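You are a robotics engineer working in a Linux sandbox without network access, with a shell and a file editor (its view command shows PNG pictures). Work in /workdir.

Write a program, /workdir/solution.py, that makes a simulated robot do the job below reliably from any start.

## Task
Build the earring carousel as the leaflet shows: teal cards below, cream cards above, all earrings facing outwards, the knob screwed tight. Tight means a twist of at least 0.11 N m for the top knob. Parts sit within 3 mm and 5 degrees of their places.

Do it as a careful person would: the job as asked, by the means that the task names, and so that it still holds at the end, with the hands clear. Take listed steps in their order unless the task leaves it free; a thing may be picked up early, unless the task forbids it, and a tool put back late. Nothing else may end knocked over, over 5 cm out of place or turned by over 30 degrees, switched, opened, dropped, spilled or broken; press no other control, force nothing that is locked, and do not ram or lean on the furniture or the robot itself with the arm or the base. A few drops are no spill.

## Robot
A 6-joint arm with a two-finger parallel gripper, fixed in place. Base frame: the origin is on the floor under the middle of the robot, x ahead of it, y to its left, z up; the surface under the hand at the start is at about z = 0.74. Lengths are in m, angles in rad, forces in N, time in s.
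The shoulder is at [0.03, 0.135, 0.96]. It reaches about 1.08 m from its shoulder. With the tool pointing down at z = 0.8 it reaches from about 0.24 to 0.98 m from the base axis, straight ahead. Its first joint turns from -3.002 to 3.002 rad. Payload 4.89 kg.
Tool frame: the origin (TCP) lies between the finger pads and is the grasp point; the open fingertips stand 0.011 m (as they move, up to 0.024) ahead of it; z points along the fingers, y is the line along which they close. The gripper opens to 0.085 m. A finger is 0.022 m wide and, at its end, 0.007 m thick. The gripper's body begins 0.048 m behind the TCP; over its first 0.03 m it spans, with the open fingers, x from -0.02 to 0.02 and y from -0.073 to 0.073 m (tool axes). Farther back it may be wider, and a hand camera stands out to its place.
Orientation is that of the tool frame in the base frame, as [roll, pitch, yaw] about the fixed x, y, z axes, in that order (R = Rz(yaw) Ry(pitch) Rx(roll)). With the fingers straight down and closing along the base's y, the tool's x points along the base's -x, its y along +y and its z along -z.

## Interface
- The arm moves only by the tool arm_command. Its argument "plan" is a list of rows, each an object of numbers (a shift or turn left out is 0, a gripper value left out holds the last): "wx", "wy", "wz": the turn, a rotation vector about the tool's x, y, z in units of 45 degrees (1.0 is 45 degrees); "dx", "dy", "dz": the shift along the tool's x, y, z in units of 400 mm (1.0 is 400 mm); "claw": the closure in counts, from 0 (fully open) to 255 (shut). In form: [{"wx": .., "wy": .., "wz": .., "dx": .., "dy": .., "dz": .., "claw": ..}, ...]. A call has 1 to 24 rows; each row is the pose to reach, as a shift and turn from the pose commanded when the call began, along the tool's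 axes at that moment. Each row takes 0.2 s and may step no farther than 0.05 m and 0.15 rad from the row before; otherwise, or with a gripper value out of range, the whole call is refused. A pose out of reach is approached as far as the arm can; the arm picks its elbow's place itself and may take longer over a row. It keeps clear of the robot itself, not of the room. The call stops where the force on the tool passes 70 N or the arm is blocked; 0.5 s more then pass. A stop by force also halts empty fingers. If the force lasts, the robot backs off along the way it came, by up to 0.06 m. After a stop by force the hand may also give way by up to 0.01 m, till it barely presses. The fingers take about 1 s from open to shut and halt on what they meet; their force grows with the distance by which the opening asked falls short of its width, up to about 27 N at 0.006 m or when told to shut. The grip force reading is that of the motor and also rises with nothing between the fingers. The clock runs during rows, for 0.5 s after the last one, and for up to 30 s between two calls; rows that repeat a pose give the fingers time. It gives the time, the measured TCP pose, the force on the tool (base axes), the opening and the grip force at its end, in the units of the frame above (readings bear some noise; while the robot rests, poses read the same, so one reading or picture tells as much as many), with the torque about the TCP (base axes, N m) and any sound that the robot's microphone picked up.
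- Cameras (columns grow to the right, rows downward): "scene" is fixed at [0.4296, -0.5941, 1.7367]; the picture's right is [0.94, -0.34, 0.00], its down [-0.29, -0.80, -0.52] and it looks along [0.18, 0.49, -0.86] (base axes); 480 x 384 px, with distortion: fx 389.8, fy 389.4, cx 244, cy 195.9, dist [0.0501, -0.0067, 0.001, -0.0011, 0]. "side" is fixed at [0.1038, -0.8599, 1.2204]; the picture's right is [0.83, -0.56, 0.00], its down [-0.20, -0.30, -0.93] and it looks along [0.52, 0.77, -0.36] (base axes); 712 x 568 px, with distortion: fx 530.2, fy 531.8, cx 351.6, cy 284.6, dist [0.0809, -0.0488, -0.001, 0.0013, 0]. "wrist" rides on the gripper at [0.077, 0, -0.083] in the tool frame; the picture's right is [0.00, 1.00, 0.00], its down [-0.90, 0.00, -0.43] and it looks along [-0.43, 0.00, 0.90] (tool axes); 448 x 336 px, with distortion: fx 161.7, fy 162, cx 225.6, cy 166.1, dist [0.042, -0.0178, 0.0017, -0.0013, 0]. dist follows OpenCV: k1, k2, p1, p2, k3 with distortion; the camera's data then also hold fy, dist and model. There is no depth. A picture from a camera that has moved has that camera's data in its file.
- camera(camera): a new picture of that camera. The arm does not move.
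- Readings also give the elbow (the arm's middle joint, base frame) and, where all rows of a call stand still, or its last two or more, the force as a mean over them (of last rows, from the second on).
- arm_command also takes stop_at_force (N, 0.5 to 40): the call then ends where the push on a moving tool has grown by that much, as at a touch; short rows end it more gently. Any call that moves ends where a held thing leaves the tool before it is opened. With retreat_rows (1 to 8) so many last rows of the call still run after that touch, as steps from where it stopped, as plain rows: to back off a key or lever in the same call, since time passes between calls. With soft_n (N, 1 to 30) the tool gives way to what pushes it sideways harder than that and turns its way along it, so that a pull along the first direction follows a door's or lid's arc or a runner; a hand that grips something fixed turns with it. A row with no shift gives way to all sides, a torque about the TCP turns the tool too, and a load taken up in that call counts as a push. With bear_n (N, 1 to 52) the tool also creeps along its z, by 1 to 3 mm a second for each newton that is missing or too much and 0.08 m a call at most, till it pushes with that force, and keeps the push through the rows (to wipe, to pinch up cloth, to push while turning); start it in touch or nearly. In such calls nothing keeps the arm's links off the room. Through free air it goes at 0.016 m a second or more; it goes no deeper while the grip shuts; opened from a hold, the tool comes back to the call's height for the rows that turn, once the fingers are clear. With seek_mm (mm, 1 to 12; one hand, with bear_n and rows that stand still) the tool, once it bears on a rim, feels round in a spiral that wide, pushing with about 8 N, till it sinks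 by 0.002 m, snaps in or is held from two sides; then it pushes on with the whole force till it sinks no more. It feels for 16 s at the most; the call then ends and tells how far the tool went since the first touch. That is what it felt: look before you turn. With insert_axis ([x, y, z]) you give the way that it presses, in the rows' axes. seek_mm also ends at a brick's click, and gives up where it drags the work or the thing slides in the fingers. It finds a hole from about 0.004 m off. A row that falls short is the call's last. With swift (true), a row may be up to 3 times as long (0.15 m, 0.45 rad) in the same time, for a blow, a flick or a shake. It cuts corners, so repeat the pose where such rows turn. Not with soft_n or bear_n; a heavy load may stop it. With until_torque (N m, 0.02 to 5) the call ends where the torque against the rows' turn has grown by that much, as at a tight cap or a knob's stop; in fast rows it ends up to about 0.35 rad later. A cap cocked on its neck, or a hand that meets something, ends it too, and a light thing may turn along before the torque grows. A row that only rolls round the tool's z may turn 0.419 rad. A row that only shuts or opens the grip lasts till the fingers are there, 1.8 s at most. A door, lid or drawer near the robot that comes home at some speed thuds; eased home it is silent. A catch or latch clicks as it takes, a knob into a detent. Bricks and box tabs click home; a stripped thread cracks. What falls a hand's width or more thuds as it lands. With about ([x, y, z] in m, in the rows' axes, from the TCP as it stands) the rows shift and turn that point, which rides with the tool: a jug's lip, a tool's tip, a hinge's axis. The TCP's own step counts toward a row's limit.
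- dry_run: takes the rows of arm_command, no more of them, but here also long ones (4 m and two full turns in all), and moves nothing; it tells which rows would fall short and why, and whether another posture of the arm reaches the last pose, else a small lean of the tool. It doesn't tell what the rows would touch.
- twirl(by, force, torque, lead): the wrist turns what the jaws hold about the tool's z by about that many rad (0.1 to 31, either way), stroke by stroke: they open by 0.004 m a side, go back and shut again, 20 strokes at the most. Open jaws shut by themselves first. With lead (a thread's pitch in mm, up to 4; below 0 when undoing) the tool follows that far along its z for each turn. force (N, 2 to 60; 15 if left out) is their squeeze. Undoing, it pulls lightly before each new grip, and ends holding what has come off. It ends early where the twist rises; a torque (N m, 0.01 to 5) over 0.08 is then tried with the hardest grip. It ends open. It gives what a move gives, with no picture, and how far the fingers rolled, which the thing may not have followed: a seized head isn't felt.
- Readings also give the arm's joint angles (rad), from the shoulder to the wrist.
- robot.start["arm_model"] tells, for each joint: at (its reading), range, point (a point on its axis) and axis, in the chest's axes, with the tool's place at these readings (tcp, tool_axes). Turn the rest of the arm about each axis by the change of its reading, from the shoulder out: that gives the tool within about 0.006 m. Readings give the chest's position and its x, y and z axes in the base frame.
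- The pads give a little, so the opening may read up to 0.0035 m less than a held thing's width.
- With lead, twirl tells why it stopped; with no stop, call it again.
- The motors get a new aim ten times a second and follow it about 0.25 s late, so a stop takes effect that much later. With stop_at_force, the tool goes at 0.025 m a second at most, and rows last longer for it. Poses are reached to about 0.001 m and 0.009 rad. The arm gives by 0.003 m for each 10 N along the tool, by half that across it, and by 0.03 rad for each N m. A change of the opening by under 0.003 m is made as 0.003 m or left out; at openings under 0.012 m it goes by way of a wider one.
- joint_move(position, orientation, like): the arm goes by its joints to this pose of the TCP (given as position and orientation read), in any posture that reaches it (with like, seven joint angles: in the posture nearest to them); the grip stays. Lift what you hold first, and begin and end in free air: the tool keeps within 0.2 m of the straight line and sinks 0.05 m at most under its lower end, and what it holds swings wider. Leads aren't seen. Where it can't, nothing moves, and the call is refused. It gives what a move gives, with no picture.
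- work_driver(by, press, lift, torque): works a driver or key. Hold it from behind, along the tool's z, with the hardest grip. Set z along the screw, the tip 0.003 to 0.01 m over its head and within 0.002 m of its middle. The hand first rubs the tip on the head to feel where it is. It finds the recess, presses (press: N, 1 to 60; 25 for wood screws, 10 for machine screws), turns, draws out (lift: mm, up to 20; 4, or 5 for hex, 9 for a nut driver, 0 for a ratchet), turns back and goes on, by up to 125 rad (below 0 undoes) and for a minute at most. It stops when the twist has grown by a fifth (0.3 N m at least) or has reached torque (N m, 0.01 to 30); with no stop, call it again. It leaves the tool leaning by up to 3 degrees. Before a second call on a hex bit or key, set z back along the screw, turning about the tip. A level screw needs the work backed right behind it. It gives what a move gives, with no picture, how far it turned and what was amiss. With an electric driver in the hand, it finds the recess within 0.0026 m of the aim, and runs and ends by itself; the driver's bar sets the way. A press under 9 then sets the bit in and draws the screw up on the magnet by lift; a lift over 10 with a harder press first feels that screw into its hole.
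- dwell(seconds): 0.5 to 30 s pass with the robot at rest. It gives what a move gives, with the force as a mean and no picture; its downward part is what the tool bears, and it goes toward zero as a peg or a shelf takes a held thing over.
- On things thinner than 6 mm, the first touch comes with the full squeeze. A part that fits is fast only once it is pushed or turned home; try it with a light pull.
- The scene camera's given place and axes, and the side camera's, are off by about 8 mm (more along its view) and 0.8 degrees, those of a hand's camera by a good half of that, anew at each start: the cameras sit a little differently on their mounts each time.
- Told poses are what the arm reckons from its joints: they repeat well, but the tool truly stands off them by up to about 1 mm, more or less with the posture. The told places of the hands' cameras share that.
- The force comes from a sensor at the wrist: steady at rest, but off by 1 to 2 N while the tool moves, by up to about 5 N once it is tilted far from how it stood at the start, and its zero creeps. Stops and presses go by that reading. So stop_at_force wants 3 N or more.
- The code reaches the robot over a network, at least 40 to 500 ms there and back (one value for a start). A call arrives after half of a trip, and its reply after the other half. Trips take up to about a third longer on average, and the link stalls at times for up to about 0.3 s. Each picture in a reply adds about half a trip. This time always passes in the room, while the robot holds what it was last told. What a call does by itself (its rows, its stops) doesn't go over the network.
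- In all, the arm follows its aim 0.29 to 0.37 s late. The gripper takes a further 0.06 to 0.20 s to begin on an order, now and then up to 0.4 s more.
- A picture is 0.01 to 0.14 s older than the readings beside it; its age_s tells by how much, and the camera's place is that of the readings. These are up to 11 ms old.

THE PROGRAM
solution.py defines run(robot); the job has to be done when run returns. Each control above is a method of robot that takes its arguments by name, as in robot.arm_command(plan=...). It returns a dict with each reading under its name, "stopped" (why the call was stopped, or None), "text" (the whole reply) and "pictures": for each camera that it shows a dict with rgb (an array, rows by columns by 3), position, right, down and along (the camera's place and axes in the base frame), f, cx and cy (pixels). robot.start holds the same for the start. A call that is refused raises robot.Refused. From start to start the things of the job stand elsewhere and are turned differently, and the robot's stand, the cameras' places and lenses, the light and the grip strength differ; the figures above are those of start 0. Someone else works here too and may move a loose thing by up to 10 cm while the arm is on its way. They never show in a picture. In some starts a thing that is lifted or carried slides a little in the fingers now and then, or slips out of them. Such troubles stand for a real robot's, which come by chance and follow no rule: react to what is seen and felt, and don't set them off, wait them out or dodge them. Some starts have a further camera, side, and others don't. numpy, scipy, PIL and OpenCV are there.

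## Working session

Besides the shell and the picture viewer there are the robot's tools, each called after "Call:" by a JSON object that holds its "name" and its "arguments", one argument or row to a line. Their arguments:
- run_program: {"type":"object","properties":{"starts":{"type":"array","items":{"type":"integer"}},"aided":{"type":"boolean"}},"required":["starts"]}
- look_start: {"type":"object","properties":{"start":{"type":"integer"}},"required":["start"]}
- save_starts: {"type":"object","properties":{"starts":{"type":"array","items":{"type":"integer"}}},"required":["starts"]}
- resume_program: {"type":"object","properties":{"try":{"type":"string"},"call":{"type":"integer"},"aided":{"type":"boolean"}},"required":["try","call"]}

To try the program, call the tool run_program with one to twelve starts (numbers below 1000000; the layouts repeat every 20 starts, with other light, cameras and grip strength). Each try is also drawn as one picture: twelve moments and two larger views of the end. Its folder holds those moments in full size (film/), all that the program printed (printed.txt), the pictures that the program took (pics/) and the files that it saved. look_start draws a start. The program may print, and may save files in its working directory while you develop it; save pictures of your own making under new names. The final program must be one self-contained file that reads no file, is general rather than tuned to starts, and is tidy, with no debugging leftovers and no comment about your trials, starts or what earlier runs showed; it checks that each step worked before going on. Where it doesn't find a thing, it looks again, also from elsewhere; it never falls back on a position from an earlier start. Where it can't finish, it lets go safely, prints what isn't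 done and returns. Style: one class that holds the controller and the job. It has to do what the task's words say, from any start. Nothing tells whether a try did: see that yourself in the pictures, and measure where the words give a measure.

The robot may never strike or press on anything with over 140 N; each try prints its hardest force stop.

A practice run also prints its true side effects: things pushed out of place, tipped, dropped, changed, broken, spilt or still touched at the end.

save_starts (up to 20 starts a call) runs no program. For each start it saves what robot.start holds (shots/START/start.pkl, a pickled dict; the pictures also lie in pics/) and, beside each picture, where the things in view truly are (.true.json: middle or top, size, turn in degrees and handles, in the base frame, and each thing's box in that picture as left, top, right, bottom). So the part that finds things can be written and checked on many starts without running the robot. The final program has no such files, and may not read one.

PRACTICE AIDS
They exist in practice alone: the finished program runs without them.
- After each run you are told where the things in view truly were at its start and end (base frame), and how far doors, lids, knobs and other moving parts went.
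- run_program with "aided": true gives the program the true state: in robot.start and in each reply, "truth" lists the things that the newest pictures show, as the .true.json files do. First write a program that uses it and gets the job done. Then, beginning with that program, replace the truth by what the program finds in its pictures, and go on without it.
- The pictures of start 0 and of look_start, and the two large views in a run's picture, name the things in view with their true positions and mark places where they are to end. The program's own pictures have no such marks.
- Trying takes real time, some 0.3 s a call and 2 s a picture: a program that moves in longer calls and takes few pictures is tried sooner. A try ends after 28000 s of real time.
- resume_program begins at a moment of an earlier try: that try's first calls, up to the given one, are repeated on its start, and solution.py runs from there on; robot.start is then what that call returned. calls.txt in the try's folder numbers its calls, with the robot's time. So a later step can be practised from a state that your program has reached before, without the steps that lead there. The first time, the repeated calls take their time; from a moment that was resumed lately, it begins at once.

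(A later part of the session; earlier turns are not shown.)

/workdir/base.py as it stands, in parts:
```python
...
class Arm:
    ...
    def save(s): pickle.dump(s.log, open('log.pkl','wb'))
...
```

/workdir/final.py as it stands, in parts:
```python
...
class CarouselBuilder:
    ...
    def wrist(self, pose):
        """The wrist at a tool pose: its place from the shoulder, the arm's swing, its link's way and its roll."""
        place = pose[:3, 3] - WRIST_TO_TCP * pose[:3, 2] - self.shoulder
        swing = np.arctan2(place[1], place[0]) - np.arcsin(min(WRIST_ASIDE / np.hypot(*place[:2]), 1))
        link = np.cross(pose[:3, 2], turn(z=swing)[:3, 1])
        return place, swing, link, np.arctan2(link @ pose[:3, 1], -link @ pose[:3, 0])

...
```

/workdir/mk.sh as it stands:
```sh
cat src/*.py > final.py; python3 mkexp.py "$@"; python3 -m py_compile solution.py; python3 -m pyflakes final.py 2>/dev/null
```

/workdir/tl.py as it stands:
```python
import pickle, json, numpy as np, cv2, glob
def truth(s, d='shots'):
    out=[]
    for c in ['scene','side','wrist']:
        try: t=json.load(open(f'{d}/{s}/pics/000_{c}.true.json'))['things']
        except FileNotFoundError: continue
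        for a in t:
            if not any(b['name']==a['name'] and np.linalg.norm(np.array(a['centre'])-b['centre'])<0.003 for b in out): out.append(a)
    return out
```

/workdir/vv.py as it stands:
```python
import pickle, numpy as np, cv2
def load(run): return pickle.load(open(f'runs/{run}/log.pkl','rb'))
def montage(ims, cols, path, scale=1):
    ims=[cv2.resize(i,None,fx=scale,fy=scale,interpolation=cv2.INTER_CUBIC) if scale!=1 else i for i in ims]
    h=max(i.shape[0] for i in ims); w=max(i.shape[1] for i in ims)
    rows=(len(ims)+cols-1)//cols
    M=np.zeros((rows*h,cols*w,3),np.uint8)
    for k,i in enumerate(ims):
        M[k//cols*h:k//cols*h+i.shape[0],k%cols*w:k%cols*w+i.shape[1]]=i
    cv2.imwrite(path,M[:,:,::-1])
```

```bash
cd /workdir; python3 - <<'E'
import glob,numpy as np
from PIL import Image,ImageDraw
P=sorted(glob.glob('runs/071_start50426/pics/*wrist.png')); print(len(P),[p.split('/')[-1][:3] for p in P])
Q=sorted(glob.glob('runs/071_start7313/pics/*wrist.png')); print(len(Q),[p.split('/')[-1][:3] for p in Q])
def tile(ps,cols,name):
    ims=[]
    for p in ps:
        im=Image.open(p).convert('RGB'); ImageDraw.Draw(im).text((2,2),p.split('/')[-1][:3],fill='red'); ims.append(np.array(im))
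    ims+=[ims[0]*0]*(-len(ims)%cols)
    Image.fromarray(np.vstack([np.hstack(ims[i:i+cols]) for i in range(0,len(ims),cols)])).save(name)
tile(P[-9:],3,'v/a.png')
E
sed -n 60,201p runs/071_start50426/calls.txt | grep -v dry_run | awk '{printf "%s:%s:%s ", $1,$2,substr($4,1,3)}'; cat dev_wrap.py | head -120
```

```text
51 ['000', '003', '007', '011', '015', '019', '023', '029', '033', '037', '041', '045', '049', '053', '057', '060', '066', '070', '073', '077', '083', '091', '095', '099', '102', '106', '109', '113', '116', '119', '123', '126', '129', '133', '137', '147', '151', '154', '158', '161', '164', '176', '179', '189', '193', '196', '199', '209', '212', '223', '226']
93 ['000', '003', '008', '012', '016', '020', '024', '028', '032', '038', '042', '046', '050', '054', '058', '062', '068', '073', '083', '087', '090', '096', '099', '110', '114', '117', '128', '131', '134', '138', '146', '155', '158', '162', '171', '179', '183', '186', '194', '203', '206', '209', '218', '227', '230', '233', '239', '242', '252', '255', '258', '261', '265', '268', '271', '274', '277', '283', '290', '293', '297', '300', '303', '306', '311', '315', '324', '327', '331', '336', '339', '353', '356', '359', '362', '369', '378', '381', '384', '391', '400', '403', '406', '413', '421', '425', '428', '436', '444', '447', '452', '455', '458']
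60:153.2:cam 61:154.7:arm 62:157.1:arm 63:159.3:arm 64:161.4:arm 65:161.8:cam 67:168.1:arm 68:170.3:arm 69:171.6:arm 71:175.3:arm 72:175.6:cam 74:179.9:arm 75:180.3:cam 77:187.2:arm 78:187.6:cam 80:193.8:arm 81:194.1:cam 83:200.3:arm 84:200.7:cam 86:204.8:arm 87:205.1:cam 89:209.0:arm 90:209.4:cam 92:213.6:arm 93:213.9:cam 95:218.1:arm 96:218.5:cam 98:223.9:arm 99:224.3:cam 101:228.4:arm 102:228.8:cam 104:232.5:arm 105:232.9:cam 107:236.9:arm 108:237.2:cam 110:254.5:arm 111:254.8:cam 113:280.9:arm 114:282.3:arm 115:286.5:arm 116:287.7:arm 117:289.3:arm 119:292.6:arm 120:293.0:cam 122:298.4:arm 123:298.8:cam 125:304.7:arm 126:305.1:cam 128:314.3:arm 129:314.7:cam 131:322.0:arm 132:322.3:cam 134:329.7:arm 135:330.1:cam 137:357.8:arm 138:360.4:arm 139:362.8:arm 140:365.6:arm 141:366.7:arm 142:368.3:arm 144:373.0:arm 145:373.3:cam 147:378.6:arm 148:379.0:cam 150:415.1:arm 151:416.5:arm 152:418.7:arm 153:419.9:arm 154:421.5:arm 156:425.9:arm 157:426.3:cam 159:432.5:arm 160:432.9:cam 162:440.4:arm 163:440.8:cam 165:444.8:arm 166:445.2:cam 167:446.6:arm 168:449.0:arm 169:450.6:arm 170:452.1:arm 171:454.1:arm 172:455.7:arm 174:458.4:arm 175:458.7:cam 177:463.9:arm 178:464.3:cam 180:500.6:arm 181:501.7:arm 182:504.1:arm 183:506.3:arm 184:507.5:arm 185:509.1:arm 187:513.7:arm 188:514.1:cam 190:519.3:arm 191:519.7:cam 192:551.5:arm 193:553.0:arm 194:584.6:arm 195:586.0:arm 196:617.6:arm 197:619.0:arm 198:650.6:arm 199:652.0:arm 200:683.5:arm 201:685.2:arm 

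# ---- development wrapper
import pickle, time, traceback, builtins
TN={'foot':'carousel foot','ring':'bearing ring','spacer':'spacer tube','knob':'top knob','rack':'card rack','teal card':'earring card','cream card':'earring card','other card':'earring card'}
np.set_printoptions(precision=1,suppress=True,linewidth=200)
class Dev(CarouselBuilder):
    def __init__(s,robot):
        s.st=None; s.skip=0; s.rng=np.random.default_rng(int(abs(robot.start['position'][0])*1e4)+EXP.get('seed',0)); s.cut=None; s.dropped={}
        if EXP.get('states'):
            s.st=st=min(EXP['states'],key=lambda e:np.linalg.norm(np.subtract(e['at'],robot.start['position'])))
            super().__init__(SimpleNamespace(start={**st['start'],**{k:v for k,v in robot.start.items() if k not in('pictures','arm_model','chest position')}}))
            s.things=[make(n,p,b) for n,p,b in st['things']]
            for k,t in enumerate(s.things):
                t.base=None if t.base is None else s.things[t.base]; t.face=np.full((24,32,3),np.nan)
                t.done=bool(t.base) and 'tier' in t.base.name
                if "extra" in st: t.lost,t.done,t.face=st["extra"][k]; t.face=None if t.face is None else t.face.reshape(24,32,3)
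            s.held=None if st['held'] is None else s.things[st['held']]; s.in_hand=st['in_hand']; s.mount=st['mount']; s.table=st['table']
            if st['resume']: s.aim=st['aim']; s.opening=st['opening']
            s.maps=st['maps']; _,s.clutter_gap,s.clutter_top=s.maps; s.edge=st["edge"]; s.edge_length=1.297; s.skip=st['skip']
            v=pinhole(st['start']['pictures']['wrist']); v.usable=v.valid; s.last_view=v
        else: super().__init__(robot)
        s.views=[]; s.f=open('log.txt','w'); s.truth=robot.start.get('truth',[]); s.calls=[]; s.states=[]
        class P:
            Refused=robot.Refused; start=robot.start
            def __getattr__(p,n):
                def call(**k):
                    if s.n>EXP.get('limit',700): raise SystemExit('call limit')
                    if n=='arm_command' and s.cut is not None:
                        cut,s.cut=s.cut,None; plan=k['plan']; j=int(cut*len(plan)); plan=(plan+plan[-1:]*2)[:min(j+3,24)]
                        plan=[dict(r,claw=round(255*(1-(s.held.model.width+0.012)/0.085))) if i>=j else r for i,r in enumerate(plan)]
                        s.log('   INJECT',s.held.name,'row',j,'of',len(k['plan'])); robot.arm_command(plan=plan); s.n+=1
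                        r=dict(robot.arm_command(plan=[dict(claw=255)]*3)); r['stopped']='stopped in row 0: the held thing left the tool'
                    else: r=getattr(robot,n)(**k)
                    s.truth=r.get('truth',s.truth)
                    if n=='camera': s.pic={a:b for a,b in r['pictures'][k['camera']].items()}
                    else:
                        s.calls.append((n,{a:b for a,b in k.items() if a!='plan'},{a:b for a,b in r.items() if a not in('text','pictures','arm_model')}))
                        if n=='arm_command' and 'out of reach' in r['text']: s.log('   SHORT',r['text'].split('out of reach')[1][:160],r['joint angles'])
                        if n=='arm_command' and (r['stopped'] or r.get('sound')): s.log('   STOP',list(k.values())[1:],str(r['stopped'])[11:52],r['position'],r['ft_force'],r['width'],r.get('sound',''))
                        if n not in('arm_command','twirl','dry_run'): s.log('  ',n,{a:b for a,b in k.items() if a!='plan'},{a:(b[:60] if a=='stopped' and b and n=='arm_command' else b) for a,b in r.items() if a not in('text','pictures','arm_model','truth','chest axes','chest position','elbow','joint angles','clock','orientation',"joints allow a turn about the tool's z of")})
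                    s.n+=1
                    if n=='twirl': s.log('   TEXT',r['stopped'],r['fingers rolled'],r.get('sound',''),[(a['name'][:5],a['centre'],a['yaw'],a.get('tilt')) for a in s.truth if a['name'] in('top knob','small tier','large tier','carousel foot')])
                    if n not in('camera','dry_run') and 'truth' in r: s.watch(r)
                    return r
                return call
        s.n=0; s.was=None; s.robot=P()
    def log(s,*a): builtins.print(f"[{s.n} {s.reading['clock']:.0f}s]",*a,file=s.f,flush=True)
    def err(s,t,pose=None):
        pose=t.pose if pose is None else pose
        c=apply(pose,[0,0,t.model.height/2]); m=[a for a in s.truth if a['name']==TN.get(t.name,t.name)]
        if not m: return ''
        a=min(m,key=lambda a:np.linalg.norm(np.array(a['centre'])-c))
        return f"err {(c-a['centre'])*1e3} yaw {wrap(heading(pose)-a['yaw']*DEG,QUARTER)/DEG if 'tier' in t.name or 'card' in t.name else 0:.1f} tilt {a.get('tilt')}"
    def watch(s,r):
        T=shift(*r['position'])@turn(*Rotation.from_euler('xyz',r['orientation']).as_rotvec())
        if not hasattr(s,'seen'): s.seen=[]
        for a in s.truth:
            c=np.array(a['centre']); m=[b for b in s.seen if b['name']==a['name']]; b=min(m,key=lambda b:np.linalg.norm(c-b['centre'])) if m else None
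            d=np.linalg.norm(c-b['centre']) if b else 9
            if d>0.03: s.seen.append(dict(a)); continue
            turned=abs(wrap((a['yaw']-b['yaw'])*DEG))/DEG if a.get('tilt',0)<30 else 0
            if d>0.0028 or abs(a.get('tilt',0)-b.get('tilt',0))>5 or turned>2.5:
                if np.linalg.norm(c-T[:3,3])>0.075 and not any(not t.base and np.linalg.norm(middle(t)-c)<0.05 and 'card' in t.name for t in s.things): s.log('   MOVED',a['name'],b['centre'],b['yaw'],b.get('tilt'),'->',a['centre'],a['yaw'],a.get('tilt'),'tool',r['position'])
                b.update(a)
        if s.held:
            t=s.held; m=[a for a in s.truth if a['name']==TN.get(t.name,t.name)]
            if m:
                c=apply(T@s.in_hand,[0,0,t.model.height/2]); a=min(m,key=lambda a:np.linalg.norm(np.array(a['centre'])-c))
                d=np.r_[apply(inverse(T),a['centre'])*1e3,a.get('tilt',0)]
                if s.was is None: s.was=d; s.t0=r['clock']
                elif np.abs(d-s.was)[:3].max()>1.6 or abs(d-s.was)[3]>2.5:
                    s.log('   SLIDE',t.name,'world',T[:3,:3]@(d-s.was)[:3],'tilt',s.was[3],'->',d[3],'at',a['centre'],'after',round(r['clock']-s.t0,1),'w',r['width']); s.was=d
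        else: s.was=None
    def state(s): return dict(things=[(t.name,t.pose,next((k for k,o in enumerate(s.things) if o is t.base),None)) for t in s.things],held=next((k for k,o in enumerate(s.things) if o is s.held),None),in_hand=s.in_hand,mount=s.mount,table=s.table,gains=s.gains,extra=[(t.lost,t.done,None) for t in s.things],step=getattr(s,'step',0),edge=s.edge,aim=s.aim,opening=s.opening,n=s.n)
    def snap(s):
        v=super().snap(); v.k=len(s.views); L=[t.name for t in s.things if t.lost]; L and L!=getattr(s,'L0',0) and s.log('  LOST',L,'v',v.k); s.L0=L; s.views.append(dict(pic=s.pic,tool=v.tool,width=s.reading['width'],truth=s.truth,tag=traceback.extract_stack()[-2].name,**s.state())); return v
    def fit(s,group,views,spread,reaches,pivot=None):
        r=super().fit(group,views,spread,reaches,pivot); s.lastfit=r; s.pivot=group[0].pose if pivot is None else pivot; return r
    def fitstr(s): return f"{s.lastfit[1]:.0f}/{s.lastfit[2]:.0f} move {step_between(s.pivot,s.lastfit[0]@s.pivot)*[1e3,1e3,1e3,57.3,57.3,57.3]}"
    def measure(s,thing,views,*a,**k):
        r=super().measure(thing,views,*a,**k); s.log('  measure',thing.name,'v',[v.k for v in views],r,s.fitstr(),s.err(thing)); return r
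    def check_hold(s,view):
        h=s.in_hand; b=s.fit([s.held],[view],np.zeros(6),(2,))[1]; r=super().check_hold(view); s.log('  hold','CHANGED' if not np.allclose(h,s.in_hand) else 'kept',b,s.held.name,'v',view.k,s.fitstr(),s.err(s.held)); return r
    def rise(s,*a,**k):
        if s.held and s.was is None: s.watch(s.reading)
        return super().rise(*a,**k)
    def check_seated(s,thing):
        r=super().check_seated(thing); s.log('  seated',thing.name,s.fitstr(),s.err(thing)); return r
    def spot(s,thing,views):
        r=super().spot(thing,views); s.log('  spot',thing.name,round(r[0],2),s.err(thing,r[1])); return r
    def calibrate(s,views):
        r=super().calibrate(views); s.log('  calib',round(r,2),step_between(CAMERA_MOUNT,s.mount)*1e3,round(s.table,4)); return r
    def survey(s):
        super().survey(); s.log('found',[t.name[0] for t in s.things if 'card' in t.name]); s.log('edge',s.edge[:2,3]*1e3,heading(s.edge)/DEG,s.edge_length); s.maps=(np.zeros(MAP_SIZE,bool),s.clutter_gap.astype(np.float32),s.clutter_top.astype(np.float32))
        for t in s.things[:8]: s.log('   ',t.name,s.err(t))
    def pick(s,thing,grip):
        P=thing.pose@grip; s.log('PICK',thing.name,'tilt',round(np.degrees(np.arcsin(-P[2,0]))),'gyaw',round(np.degrees(heading(grip@DOWN)),1),'roll',round(s.links(P).roll,1),'span',round(s.links(P).span,2),'gaps',s.gaps(P,thing.model.width+SPARE,s.obstacles(thing))*1e3)
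        r=super().pick(thing,grip); s.log('  picked w',s.reading['width'],s.err(thing,s.tool()@s.in_hand)); return r
    def enter(s,carrier,seat,*a,**k):
        goal=carrier.pose@seat; P=s.holding_at(goal); s.log('  ENTER roll',round(s.links(P).roll,1),'gaps',s.gaps(P,s.opening_for(s.held,True),s.obstacles(s.held))*1e3,'held',s.err(s.held,s.tool()@s.in_hand))
        r=super().enter(carrier,seat,*a,**k); s.log('  entered',step_between(carrier.pose@seat,r)[:2]*1e3,'h',round(s.held_height(r)*1e3,1),'F',s.reading['ft_force']); return r
    def feel_for_hole(s):
        z=s.tool()[2,3]; r=super().feel_for_hole(); s.log('  FEEL',r,round((s.tool()[2,3]-z)*1e3,1),s.reading['stopped'],s.reading['ft_force'],[a['centre'] for a in s.truth if a['name'] in('top knob','carousel foot')]); return r
    def persist(s,name,step):
        s.step=getattr(s,'step',-1)+1
        if s.step<s.skip or s.step>=s.skip+EXP.get('steps',99) or s.step not in EXP.get('only',range(99)): return True
        s.log('STEP',s.step,name)
        def logged():
            try: step()
            except RuntimeError: raise
            except Exception: s.log('BUG',traceback.format_exc()); raise
        r=super().persist(name,logged)
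        if not r and EXP.get('go on') and s.step:
            for t in s.things:
                if t.lost or 'card' in t.name and not t.base: t.lost=False; t.done=True
            return True
        return r
    def hover_over(s,carrier,seat,height):
        p=EXP.get('drops',{}).get('card' if 'card' in s.held.name else s.held.name,0)
```

View /workdir/v/a.png

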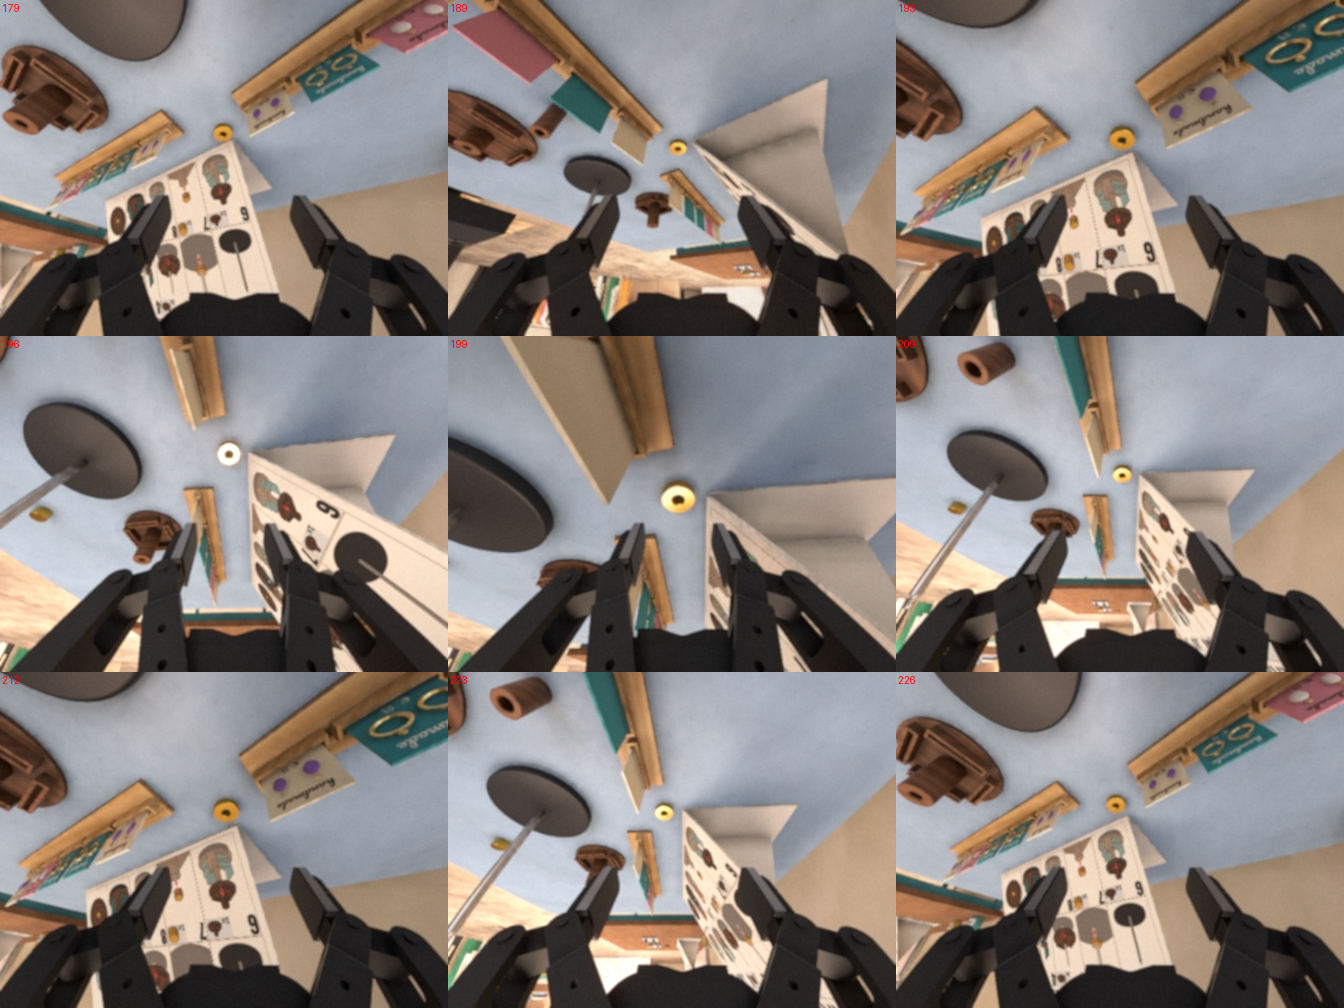

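```bash
cd /workdir; sh mk.sh "dict(limit=600)"; python3 - <<'E'
import glob,numpy as np
from PIL import Image,ImageDraw
Q=sorted(glob.glob('runs/071_start7313/pics/*wrist.png'))
sel=[q for q in Q if 203<=int(q.split('/')[-1][:3])<=339]
ims=[]
for p in sel[:30]:
    im=Image.open(p).convert('RGB').crop((95,30,355,260)); ImageDraw.Draw(im).text((2,2),p.split('/')[-1][:3],fill='red'); ims.append(np.array(im))
ims+=[ims[0]*0]*(-len(ims)%6)
Image.fromarray(np.vstack([np.hstack(ims[i:i+6]) for i in range(0,len(ims),6)])).save('v/a.png')
E
```

```text
(no output)
```

View /workdir/v/a.png

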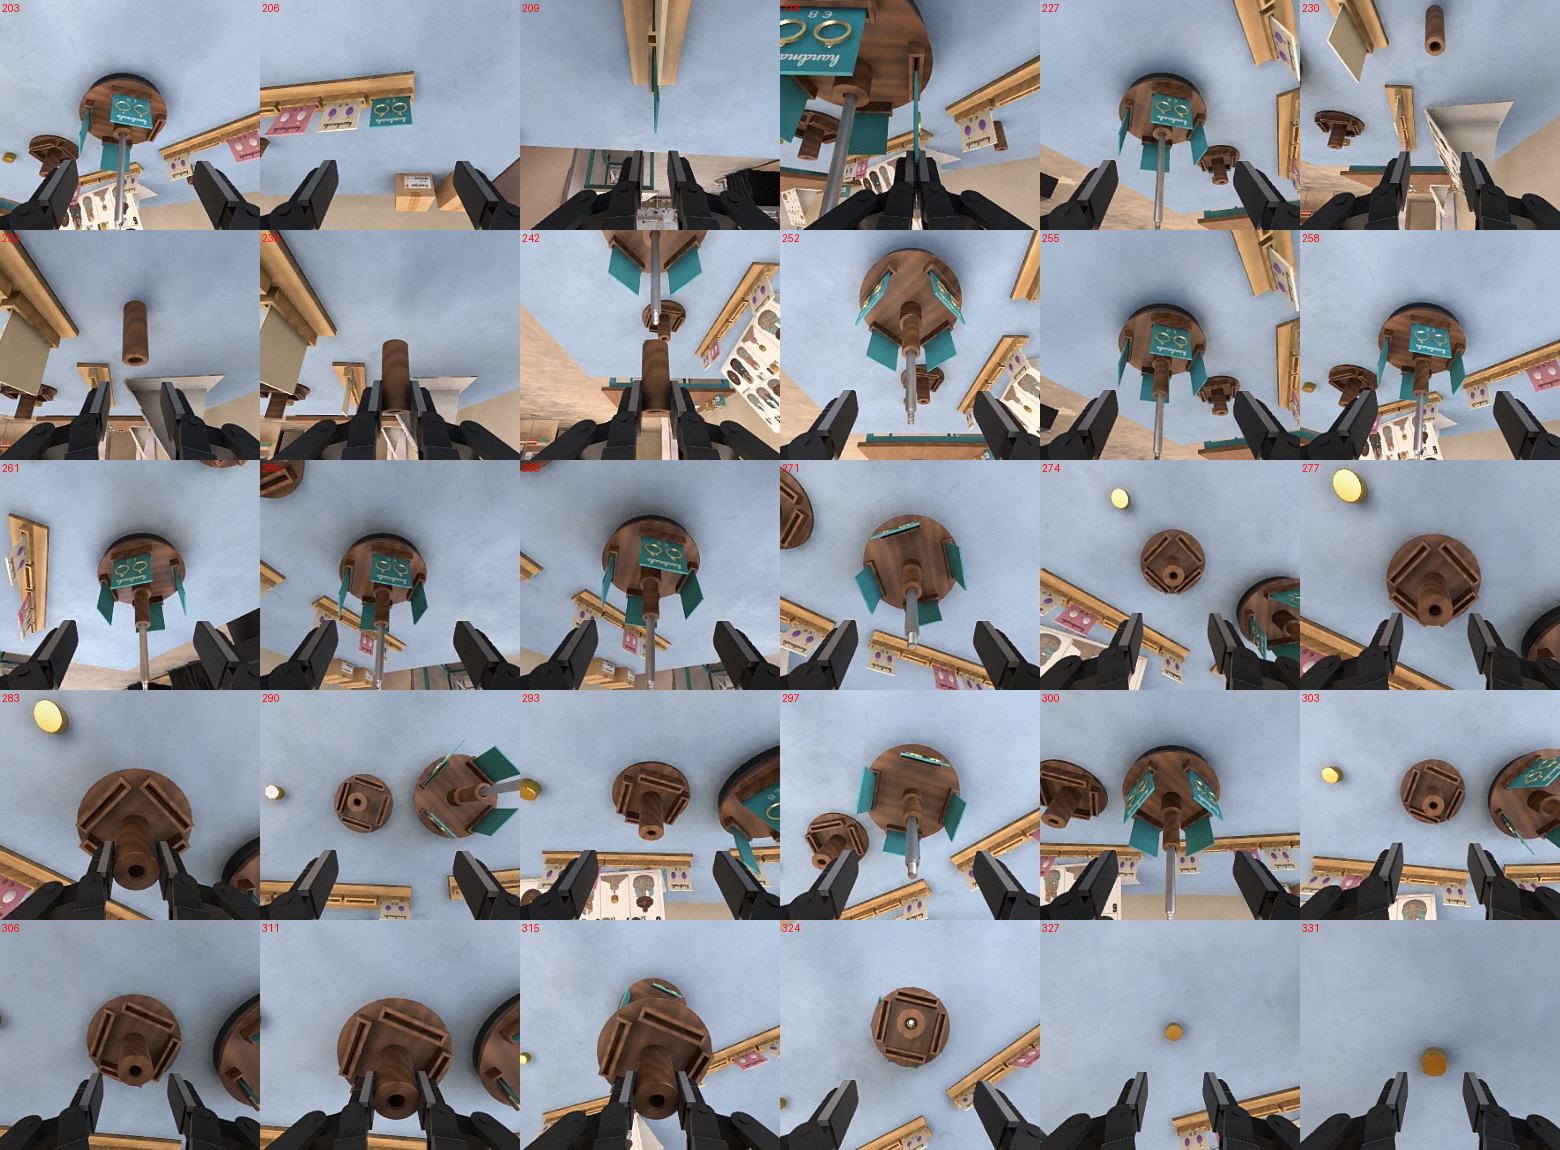

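Call:
{"name": "run_program", "arguments": {
  "starts": [7313,50426],
  "aided": true
}}

```text
start 7313: the program ran to its end; ended at 971 s after 379 calls; force stops 0; side effects: none; picture: runs/072_start7313/film.png
truly, at the start (base frame, m): carousel foot middle [0.636, -0.115, 0.842], turned 17.0 degrees; bearing ring middle [0.883, 0.186, 0.745], turned -119.0 degrees; spacer tube middle [0.907, -0.067, 0.767], turned -18.0 degrees; large tier middle [0.611, 0.109, 0.76], turned -112.0 degrees; earring card middle [0.78, 0.196, 0.782], turned -83.0 degrees; earring card middle [0.805, -0.007, 0.782], turned -83.0 degrees; earring card middle [0.839, -0.29, 0.782], turned -92.0 degrees; earring card middle [0.836, -0.358, 0.782], turned -92.0 degrees; small tier middle [0.669, -0.335, 0.775], turned 168.0 degrees; earring card middle [0.788, 0.128, 0.782], turned -83.0 degrees; earring card middle [0.814, -0.074, 0.782], turned -83.0 degrees; earring card middle [0.842, -0.222, 0.782], turned -92.0 degrees; earring card middle [0.83, -0.494, 0.782], turned -92.0 degrees; top knob middle [0.629, -0.454, 0.749], turned 80.0 degrees; earring card middle [0.797, 0.061, 0.782], turned -83.0 degrees; card rack middle [0.799, 0.061, 0.751], turned -83.0 degrees
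truly, at the end (base frame, m): carousel foot middle [0.637, -0.114, 0.842], turned 17.0 degrees; bearing ring middle [0.637, -0.114, 0.761], turned -138.0 degrees; spacer tube middle [0.637, -0.114, 0.834], turned 8.0 degrees; large tier middle [0.637, -0.114, 0.786], turned -127.0 degrees; earring card middle [0.603, 0.023, 0.742], turned -100.0 degrees; earring card middle [0.588, -0.078, 0.806], turned -127.0 degrees; earring card middle [0.681, -0.157, 0.812], turned 52.0 degrees; earring card middle [0.6, -0.163, 0.806], turned -37.0 degrees; small tier middle [0.637, -0.114, 0.896], turned 136.0 degrees; earring card middle [0.667, -0.084, 0.901], turned 136.0 degrees; earring card middle [0.668, -0.143, 0.901], turned 46.0 degrees; earring card middle [0.606, -0.085, 0.901], turned -134.0 degrees; earring card middle [0.607, -0.145, 0.901], turned -44.0 degrees; top knob middle [0.637, -0.114, 0.941], turned 84.0 degrees; earring card middle [0.796, 0.061, 0.782], turned -83.0 degrees; card rack middle [0.838, -0.358, 0.751], turned -92.0 degrees
Setback at teal card 4: the arm stopped in row 4: the held thing left the tool; the commanded pose is now the measured one.
The carousel is built.

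start 50426: the program ran to its end; ended at 1029 s after 420 calls; force stops 0; side effects: none; picture: runs/072_start50426/film.png
truly, at the start (base frame, m): carousel foot middle [0.585, -0.198, 0.842], turned -90.0 degrees; bearing ring middle [0.86, -0.101, 0.745], turned -102.0 degrees; spacer tube middle [0.666, -0.052, 0.767], turned -161.0 degrees; large tier middle [0.518, -0.015, 0.76], turned -93.0 degrees; earring card middle [0.724, 0.147, 0.782], turned -84.0 degrees; earring card middle [0.747, -0.056, 0.782], turned -84.0 degrees; earring card middle [0.727, -0.364, 0.782], turned -90.0 degrees; earring card middle [0.727, -0.432, 0.782], turned -90.0 degrees; small tier middle [0.619, -0.365, 0.775], turned -176.0 degrees; earring card middle [0.731, 0.079, 0.782], turned -84.0 degrees; earring card middle [0.754, -0.123, 0.782], turned -84.0 degrees; earring card middle [0.728, -0.296, 0.782], turned -90.0 degrees; earring card middle [0.727, -0.568, 0.782], turned -90.0 degrees; top knob middle [0.433, -0.296, 0.749], turned 113.0 degrees; earring card middle [0.739, 0.012, 0.782], turned -84.0 degrees; card rack middle [0.741, 0.012, 0.751], turned -84.0 degrees
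truly, at the end (base frame, m): carousel foot middle [0.585, -0.198, 0.842], turned -90.0 degrees; bearing ring middle [0.585, -0.198, 0.761], turned -101.0 degrees; spacer tube middle [0.585, -0.198, 0.834], turned -155.0 degrees; large tier middle [0.585, -0.198, 0.786], turned -91.0 degrees; earring card middle [0.587, -0.137, 0.806], turned 179.0 degrees; earring card middle [0.584, -0.258, 0.806], turned -1.0 degrees; earring card middle [0.644, -0.2, 0.806], turned 89.0 degrees; earring card middle [0.524, -0.196, 0.806], turned -91.0 degrees; small tier middle [0.585, -0.198, 0.896], turned 179.0 degrees; earring card middle [0.627, -0.199, 0.901], turned 89.0 degrees; earring card middle [0.584, -0.241, 0.901], turned -1.0 degrees; earring card middle [0.586, -0.156, 0.901], turned 179.0 degrees; earring card middle [0.542, -0.198, 0.901], turned -91.0 degrees; top knob middle [0.585, -0.198, 0.941], turned 102.0 degrees; earring card middle [0.739, 0.012, 0.782], turned -84.0 degrees; card rack middle [0.741, 0.012, 0.751], turned -84.0 degrees
Setback at teal card 4: the arm stopped in row 4: the held thing left the tool; the commanded pose is now the measured one.
Setback at cream card 1: the arm stopped in row 4: the held thing left the tool; the commanded pose is now the measured one.
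The carousel is built.
```

```bash
cd /workdir; sed -n '/STEP 6/,$p' runs/072_start7313/log.txt | grep -v -E "search |  hold|TEXT" | cut -c1-210 | head -90
```

```text
[150 344s] STEP 6 teal card 4
[153 348s]   measure rack v [35] True 72/72 move [0.3 0.2 0.  0.  0.  0.1] err [-0.1  0.   0.9] yaw 0.0 tilt 0
[153 348s]   seated teal card 39/39 move [ 0.1 -0.  -0.2  0.1  0.7 -0. ] err [ 1.7 -0.1  0.4] yaw 0.3 tilt 1
[153 348s]   read True pattern 0.53 lettering 0.86
[153 348s] PICK teal card tilt 40 gyaw -90.0 roll -1.9 span 0.64 gaps [20.  20.  18.3 20.  20.  20.  20. ]
[156 354s]   measure rack v [36] True 54/54 move [ 0.1  1.1  0.   0.   0.  -0.2] err [-0.1 -1.1  0.9] yaw 0.0 tilt 0
[159 361s]    STOP [] row 4: the held thing left the tool; the  [0.7826, 0.1868, 0.8568] [3.3, 0.6, -1.2] 0.0 
[160 361s]    SLIDE teal card world [ -0.9   0.3 -29. ] tilt 0.0 -> 2.0 at [0.779, 0.196, 0.782] after 1.9 w 0.0
[160 363s] PRINT Setback at teal card 4: the arm stopped in row 4: the held thing left the tool; the commanded pose is now the measured one.
[165 370s]   LOST ['teal card'] v 37
[168 376s]   LOCATED teal card at [780.1 195.1  42. ] lean 0 x_up 0.00 top 0 base rack err [ 1.1 -0.9  0.4] yaw 0.1 tilt 2
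[172 387s]   measure rack v [39] True 71/71 move [-0.3 -1.1  0.   0.   0.   0. ] err [-0.9 -0.   0.9] yaw 0.0 tilt 0
[172 387s]   seated teal card 39/39 move [ 0.1  0.3 -0.2  0.1  0.8  0. ] err [1.2 0.2 0.4] yaw 0.1 tilt 2
[172 387s]   read True pattern 0.51 lettering 0.87
[172 387s] PICK teal card tilt 40 gyaw -90.0 roll -1.9 span 0.64 gaps [20.  20.  18.3 20.  20.  20.  20. ]
[175 393s]   measure rack v [40] True 54/54 move [-0.3  0.6  0.   0.   0.  -0. ] err [-0.6 -0.6  0.9] yaw 0.0 tilt 0
[179 401s]   picked w 0.002 err [ 1.2 -0.5  0.1] yaw 0.0 tilt 0
[179 401s]   ENTER roll 0.5 gaps [20.  20.  13.8 20.  20.  20.  20. ] held err [ 1.2 -0.5  0.1] yaw 0.0 tilt 0
[183 409s]   measure large tier v [41] True 157/189 move [ 0.6  0.9  0.   0.   0.  -0.2] err [0.5 0.1 0.4] yaw 0.0 tilt 0
[185 416s]   entered [ 0.9 -0.6] h 5.9 F [-1.8, -0.2, 0.4]
[186 417s]   let go at 0.3 F [-1.1, 0.3, 0.3]
[191 426s]   measure foot v [42] False 66/137 move [1.6 0.4 0.  0.  0.  0.2] err [-0.6  0.8 -0.1] yaw 0.0 tilt 0
[191 426s]   seated teal card 35/35 move [ 0.1 -1.1 -0.2  0.2  1.5  0.1] err [-2.3 -1.4  0.4] yaw 0.0 tilt 2
[191 426s]   read True pattern 0.51 lettering 0.85
[191 426s] STEP 7 the spacer
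[191 426s] PICK spacer tilt 40 gyaw -90.0 roll 1.5 span 0.74 gaps [20. 20. 20. 20. 20. 20. 20.]
[194 431s]   measure spacer v [43] True 72/72 move [ 0.4  0.8  0.   0.   0.  -0. ] err [ 0.4 -0.1  0.9] yaw 0.0 tilt 0
[197 434s]   measure spacer v [43, 44] True 153/153 move [-0.   0.1  0.   0.   0.   0.8] err [0.4 0.  0.9] yaw 0.0 tilt 0
[202 444s]   picked w 0.0211 err [0.8 1.2 0.5] yaw 0.0 tilt 1
[202 444s]   ENTER roll 1.4 gaps [20.  14.5 15.9 20.  20.  20.  20. ] held err [0.8 1.2 0.5] yaw 0.0 tilt 1
[205 449s]   measure foot v [46] True 57/59 move [ 0.9  0.7  0.   0.   0.  -0. ] err [ 0.3  1.5 -0.1] yaw 0.0 tilt 0
[208 459s]   entered [0.9 0.7] h 116.8 F [-1.6, -0.6, 2.2]
[209 465s]   let go at 0.1 F [-2.7, -1.0, 6.6]
[214 472s]   measure foot v [47] True 117/130 move [ 1.  -0.3  0.   0.   0.   0.2] err [ 0.4  0.6 -0.1] yaw 0.0 tilt 0
[214 472s]   seated spacer 17/18 move [ 0.1  0.   0.4  0.   0.  -0. ] err [-0.6  0.6 -0.1] yaw 0.0 tilt 0
[214 472s] STEP 8 the check of the teal cards
[217 477s]   measure foot v [48] False 81/153 move [ 0.5  1.2  0.   0.   0.  -0.2] err [ 0.4  0.6 -0.1] yaw 0.0 tilt 0
[217 477s]   seated teal card 36/36 move [ 0.1  0.1 -0.2  0.1  1.1  0. ] err [-1.5 -1.6  0.4] yaw 0.2 tilt 2
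[220 483s]   measure foot v [49] True 105/148 move [-1.   0.3  0.   0.   0.   0.2] err [-0.6  0.8 -0.1] yaw 0.0 tilt 0
[220 483s]   seated teal card 37/37 move [ 0.1  0.  -0.3  0.1  1.7 -0.1] err [ 1.4 -1.2  0.4] yaw 0.4 tilt 3
[223 490s]   measure foot v [50] True 108/154 move [ 1.5 -0.6  0.   0.   0.  -0.1] err [ 0.9  0.3 -0.1] yaw 0.0 tilt 0
[223 490s]   seated teal card 35/35 move [ 0.1 -0.1 -0.2 -0.1  1.1 -0.1] err [-1.2  1.2  0.4] yaw 0.3 tilt 3
[226 495s]   measure foot v [51] True 102/146 move [-1.   0.5  0.   0.   0.  -0.2] err [-0.2  0.7 -0.1] yaw 0.0 tilt 0
[226 495s]   seated teal card 35/35 move [ 0.1  0.1 -0.3  0.2  1.6  0.2] err [1.7 1.9 0.4] yaw 0.2 tilt 3
[226 495s] STEP 9 the small tier
[232 506s]   measure foot v [52, 53] True 227/265 move [ 0.3 -0.1  0.   0.   0.   0. ] err [ 0.2  0.6 -0.1] yaw 0.0 tilt 0
[232 506s]   measure foot v [52, 53] True 236/281 move [-0.   0.   0.   0.   0.   0.1] err [ 0.2  0.6 -0.1] yaw 0.0 tilt 0
[232 506s] PICK small tier tilt 0 gyaw 45.0 roll -1.3 span 0.59 gaps [20. 20. 20. 20. 20. 20. 20.]
[234 506s]    MOVED spacer tube [0.636, -0.115, 0.834] -23.0 0 -> [0.637, -0.114, 0.834] 8.0 0 tool [0.6683, -0.335, 0.9481]
[234 506s]    MOVED large tier [0.636, -0.115, 0.786] -134.0 0 -> [0.637, -0.114, 0.786] -127.0 0 tool [0.6683, -0.335, 0.9481]
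[234 506s]    MOVED earring card [0.593, -0.074, 0.807] -134.0 0 -> [0.588, -0.078, 0.806] -127.0 3 tool [0.6683, -0.335, 0.9481]
[234 506s]    MOVED earring card [0.679, -0.155, 0.807] 46.0 0 -> [0.681, -0.157, 0.812] 52.0 17 tool [0.6683, -0.335, 0.9481]
[234 506s]    MOVED earring card [0.596, -0.157, 0.806] -44.0 0 -> [0.6, -0.163, 0.806] -37.0 3 tool [0.6683, -0.335, 0.9481]
[235 513s]   measure small tier v [54] True 159/159 move [ 0.5  0.3  0.   0.   0.  -0.2] err [0.4 0.5 0.4] yaw -0.3 tilt 0
[238 517s]   measure small tier v [54, 55] True 389/391 move [-0.2  0.3  0.   0.   0.   0.1] err [0.2 0.8 0.4] yaw -0.2 tilt 0
[243 526s]   picked w 0.0333 err [0.1 0.2 0.1] yaw -0.1 tilt 0
[243 526s]   ENTER roll -0.4 gaps [20. 20. 20. 20. 20. 20. 20.] held err [0.1 0.2 0.1] yaw -0.1 tilt 0
[246 532s]   measure foot v [57] True 28/28 move [ 0.6  0.   0.   0.   0.  -0. ] err [-0.3 -0.3 -0.1] yaw 0.0 tilt 0
[249 542s]   entered [0.4 0.4] h 62.0 F [-0.4, 0.1, -0.3]
[250 545s]   let go at -0.1 F [0.0, 0.5, 1.7]
[255 554s]   measure foot v [58] True 207/225 move [ 0.8  0.2  0.   0.   0.  -0. ] err [-0.  -0.2 -0.1] yaw 0.0 tilt 0
[255 554s]   measure small tier v [58] True 205/223 move [ 0.  0.  0.  0.  0. -0.] err [-0.  -0.2  0.4] yaw 0.1 tilt 0
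[255 554s]   seated small tier 206/224 move [ 0.   0.   0.3  0.   0.  -0. ] err [-0.  -0.2  0.4] yaw 0.1 tilt 0
[255 554s] STEP 10 the knob
[255 554s] PICK knob tilt 0 gyaw 0.0 roll -0.9 span 0.62 gaps [20. 20. 20. 20. 20. 12. 20.]
[258 559s]   measure knob v [59] True 37/37 move [-0.   0.6  0.   0.   0.  -0.3] err [-0.7  0.6  0.4] yaw 0.0 tilt 0
[261 563s]   measure knob v [59, 60] True 77/78 move [ 0.1  0.2  0.   0.   0.  -0.4] err [-0.6  0.7  0.4] yaw 0.0 tilt 0
[266 572s]   picked w 0.0255 err [-0.2  0.   0.3] yaw 0.0 tilt 0
[266 572s]   ENTER roll -0.4 gaps [20.  13.9 20.  20.  20.  20.  20. ] held err [-0.2  0.   0.3] yaw 0.0 tilt 0
[269 578s]   measure foot v [62] True 197/214 move [-0.4  0.   0.   0.   0.  -0.1] err [-0.4 -0.1 -0.1] yaw 0.0 tilt 0
[270 580s]    STOP [4] row 16: the force on the tool changed by  [0.6359, -0.1139, 0.9662] [-1.0, -0.5, 1.7] 0.0255 
[271 584s]   entered [-0.4  0. ] h 6.1 F [-1.0, -0.5, 1.7]
[279 760s]   measure foot v [63] True 206/230 move [-0.5 -0.4  0.   0.   0.   0.1] err [-0.5 -0.6 -0.1] yaw 0.0 tilt 0
[279 760s]   seated knob 27/42 move [ 0.  -0.  -0.7  0.   0.   0. ] err [-0.5 -0.6  0.4] yaw 0.0 tilt 0
[279 760s] STEP 11 cream card 1
[282 767s]   measure rack v [64] True 76/77 move [0.9 1.2 0.  0.  0.  0. ] err [-0.5 -0.2  0.9] yaw 0.0 tilt 0
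[282 767s]   seated cream card 39/41 move [ 0.  -0.4 -0.1 -0.   0.4  0. ] err [ 1.5 -0.   0.4] yaw -0.5 tilt 1
[282 767s]   read True pattern 0.41 lettering 0.58
[282 767s] PICK cream card tilt 30 gyaw 90.0 roll 1.0 span 0.76 gaps [20. 20. 20. 20. 20. 20. 20.]
[285 773s]   measure rack v [65] True 50/50 move [-1.1 -1.   0.   0.   0.  -0. ] err [0.6 0.8 0.9] yaw 0.0 tilt 0
[289 782s]   picked w 0.002 err [1.7 1.  0.4] yaw 0.4 tilt 0
[289 782s]   ENTER roll 0.3 gaps [20.   5.4 15.  20.  20.  20.  20. ] held err [1.7 1.  0.4] yaw 0.4 tilt 0
[292 787s]   measure small tier v [66] True 173/189 move [-0.1  0.3  0.   0.   0.  -0.2] err [-0.4 -0.4  0.4] yaw -0.1 tilt 0
[294 793s]   entered [-0.3 -0.1] h 5.5 F [-1.6, -0.2, -0.2]
[295 795s]   let go at 0.0 F [-1.7, -0.2, 0.7]
[300 805s]   measure foot v [67] True 132/210 move [-0.3 -0.1  0.   0.   0.   0.5] err [-0.8 -0.7 -0.1] yaw 0.0 tilt 0
[300 805s]   seated cream card 37/38 move [ 0.1 -0.4 -0.2  0.   1.2  0. ] err [1.6 1.3 0.4] yaw 0.5 tilt 3
[300 805s]   read True pattern 0.43 lettering 0.56
[300 805s] STEP 12 cream card 2
[303 810s]   measure rack v [68] True 69/69 move [0.9 0.6 0.  0.  0.  0.1] err [-0.4  0.3  0.9] yaw 0.0 tilt 0
```

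```bash
cd /workdir; cat off.py | head -50; cat > t61.py <<'E'
from off import *
import pickle
L=pickle.load(open('runs/072_start7313/log.pkl','rb'))
for n,k,r in L['calls']:
    if 490<r.get('clock',0)<514: print(n,k,r['clock'],r['position'],np.round(r['orientation'],2),r['joint angles'],r['ft_force'],r['stopped'],r.get('sound'))
E
python3 t61.py; sed -n 224,236p runs/072_start7313/calls.txt
```

```text
import glob,pickle,time,sys
for f in sorted(glob.glob('src/*.py')): exec(compile(open(f).read() if f<'src/c' else '',f,'exec'))
exec(compile(''.join(open(f).read() for f in sorted(glob.glob('src/[c-y]_*.py'))),'cls','exec'))
from vv import montage
from tl import truth
np.set_printoptions(precision=2,suppress=True,linewidth=170)
class Fake:
    def __init__(s,start): s.start=pickle.load(open(f'shots/{start%20}/start.pkl','rb'))
    def camera(s,camera): return {'pictures':{'wrist':s.pic}}
def replay(B,e):
    B.robot.pic=e['pic']; B.tool=lambda:e['tool']; B.reading=dict(B.reading,width=e.get('width',0.085)); v=B.snap(); v.tag=e['tag']; v.e=e; return v
def draw(B,v,things=None,scale=3):
    im=cv2.resize(np.clip(v.rgb,0,255).astype(np.uint8),None,fx=scale,fy=scale,interpolation=cv2.INTER_CUBIC)
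    for t in things or B.things:
        pose=inverse(B.camera(v))@t.pose
        for pts,n,mat in visible_edges(v,t.model,pose,B.in_the_way(v,t)):
            px=project(v,apply(pose,pts)); miss,found=find_edges(v,px,n,mat,2)
            for p,m,f in zip(px,miss,found):
                cv2.circle(im,tuple(np.round((p+.5)*scale-.5).astype(int).tolist()),1,(0,255,0) if f and abs(m)<.9 else (255,0,0),-1)
    return im
TN={'foot':'carousel foot','ring':'bearing ring','spacer':'spacer tube','knob':'top knob','rack':'card rack','teal card':'earring card','cream card':'earring card','other card':'earring card'}
def err(name,pose,T):
    c=apply(pose,[0,0,SHAPES[name].height/2]); m=[t for t in T if t['name']==TN.get(name,name)]
    if not m: return None
    t=min(m,key=lambda t:np.linalg.norm(np.array(t['centre'])-c))
    e=np.r_[(c-t['centre'])*1e3, wrap(heading(pose)-t['yaw']*DEG,QUARTER)/DEG if ('tier' in name or 'card' in name or name=='rack') else 0]
    return e.round(1)
def new(name,pose=None): return SimpleNamespace(name=name,model=SHAPES[name],pose=np.eye(4) if pose is None else pose)
def restore(run,k=None):
    L=pickle.load(open(f'runs/{run}/log.pkl','rb')); B=CarouselBuilder(Fake(int(run.split('start')[1])))
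    B.L=L
    P=[p for f in sorted(glob.glob(f'runs/{run}/pic[0-9].pkl')) for p in pickle.load(open(f,'rb'))]
    for v,p in zip(L['views'],P): v['pic']=p
    if L['maps']: _,B.clutter_gap,B.clutter_top=L["maps"]
    setstate(B,L["end"] if k is None else L["views"][k]); return B
def setstate(B,e):
    B.things=[make(n,p,b) for n,p,b in e['things']]
    for t in B.things: t.base=None if t.base is None else B.things[t.base]
    B.held=None if e['held'] is None else B.things[e['held']]; B.in_hand=e['in_hand']; B.mount=e['mount']; B.table=e['table']; B.gains=e.get('gains',B.gains); B.aim=e['aim']; B.opening=e["opening"]; B.edge=e.get("edge",B.edge); B.edge_length=1.297
    for t,x in zip(B.things,e.get("extra",[])): t.lost,t.done,t.face=x; t.face=None if t.face is None else t.face.reshape(24,32,3)
def view(B,k): return replay(B,B.L['views'][k])
arm_command {} 490.2 [0.6953, -0.1918, 0.9272] [-3.14  0.44 -1.04] [-0.571, 0.66, 0.0, 1.199, 1.468, 1.372, -2.705] [1.6, 0.7, 0.4] None None
arm_command {} 495.4 [0.5729, -0.1911, 0.9274] [-3.14  0.43 -2.09] [-0.794, 0.227, 0.0, 1.925, 2.032, 1.154, -1.869] [1.4, -0.3, -0.8] None None
arm_command {} 500.5 [0.5991, -0.1708, 0.92] [-3.14  0.43 -2.09] [-0.733, 0.267, 0.0, 1.902, 2.075, 1.148, -1.803] [0.8, -0.2, -0.4] None None
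arm_command {} 506.2 [0.6373, -0.1097, 0.9348] [ 3.14  0.   -2.61] [-0.419, 0.307, 0.0, 1.765, 2.07, 1.569, -0.946] [-0.3, -0.8, 0.7] None None
arm_command {} 513.1 [0.6683, -0.335, 0.9481] [ 3.14  0.   -2.57] [-0.698, 0.529, 0.0, 1.4, 1.927, 1.571, -1.267] [-0.2, 0.0, 0.3] None None
224 491.9 s dry_run
225 495.4 s arm_command
226 495.8 s camera
227 498.6 s dry_run
228 500.5 s arm_command
229 500.9 s camera
230 503.3 s dry_run
231 506.2 s arm_command
232 506.7 s camera
233 510.2 s dry_run
234 513.1 s arm_command
235 513.6 s camera
236 514.4 s dry_run
```

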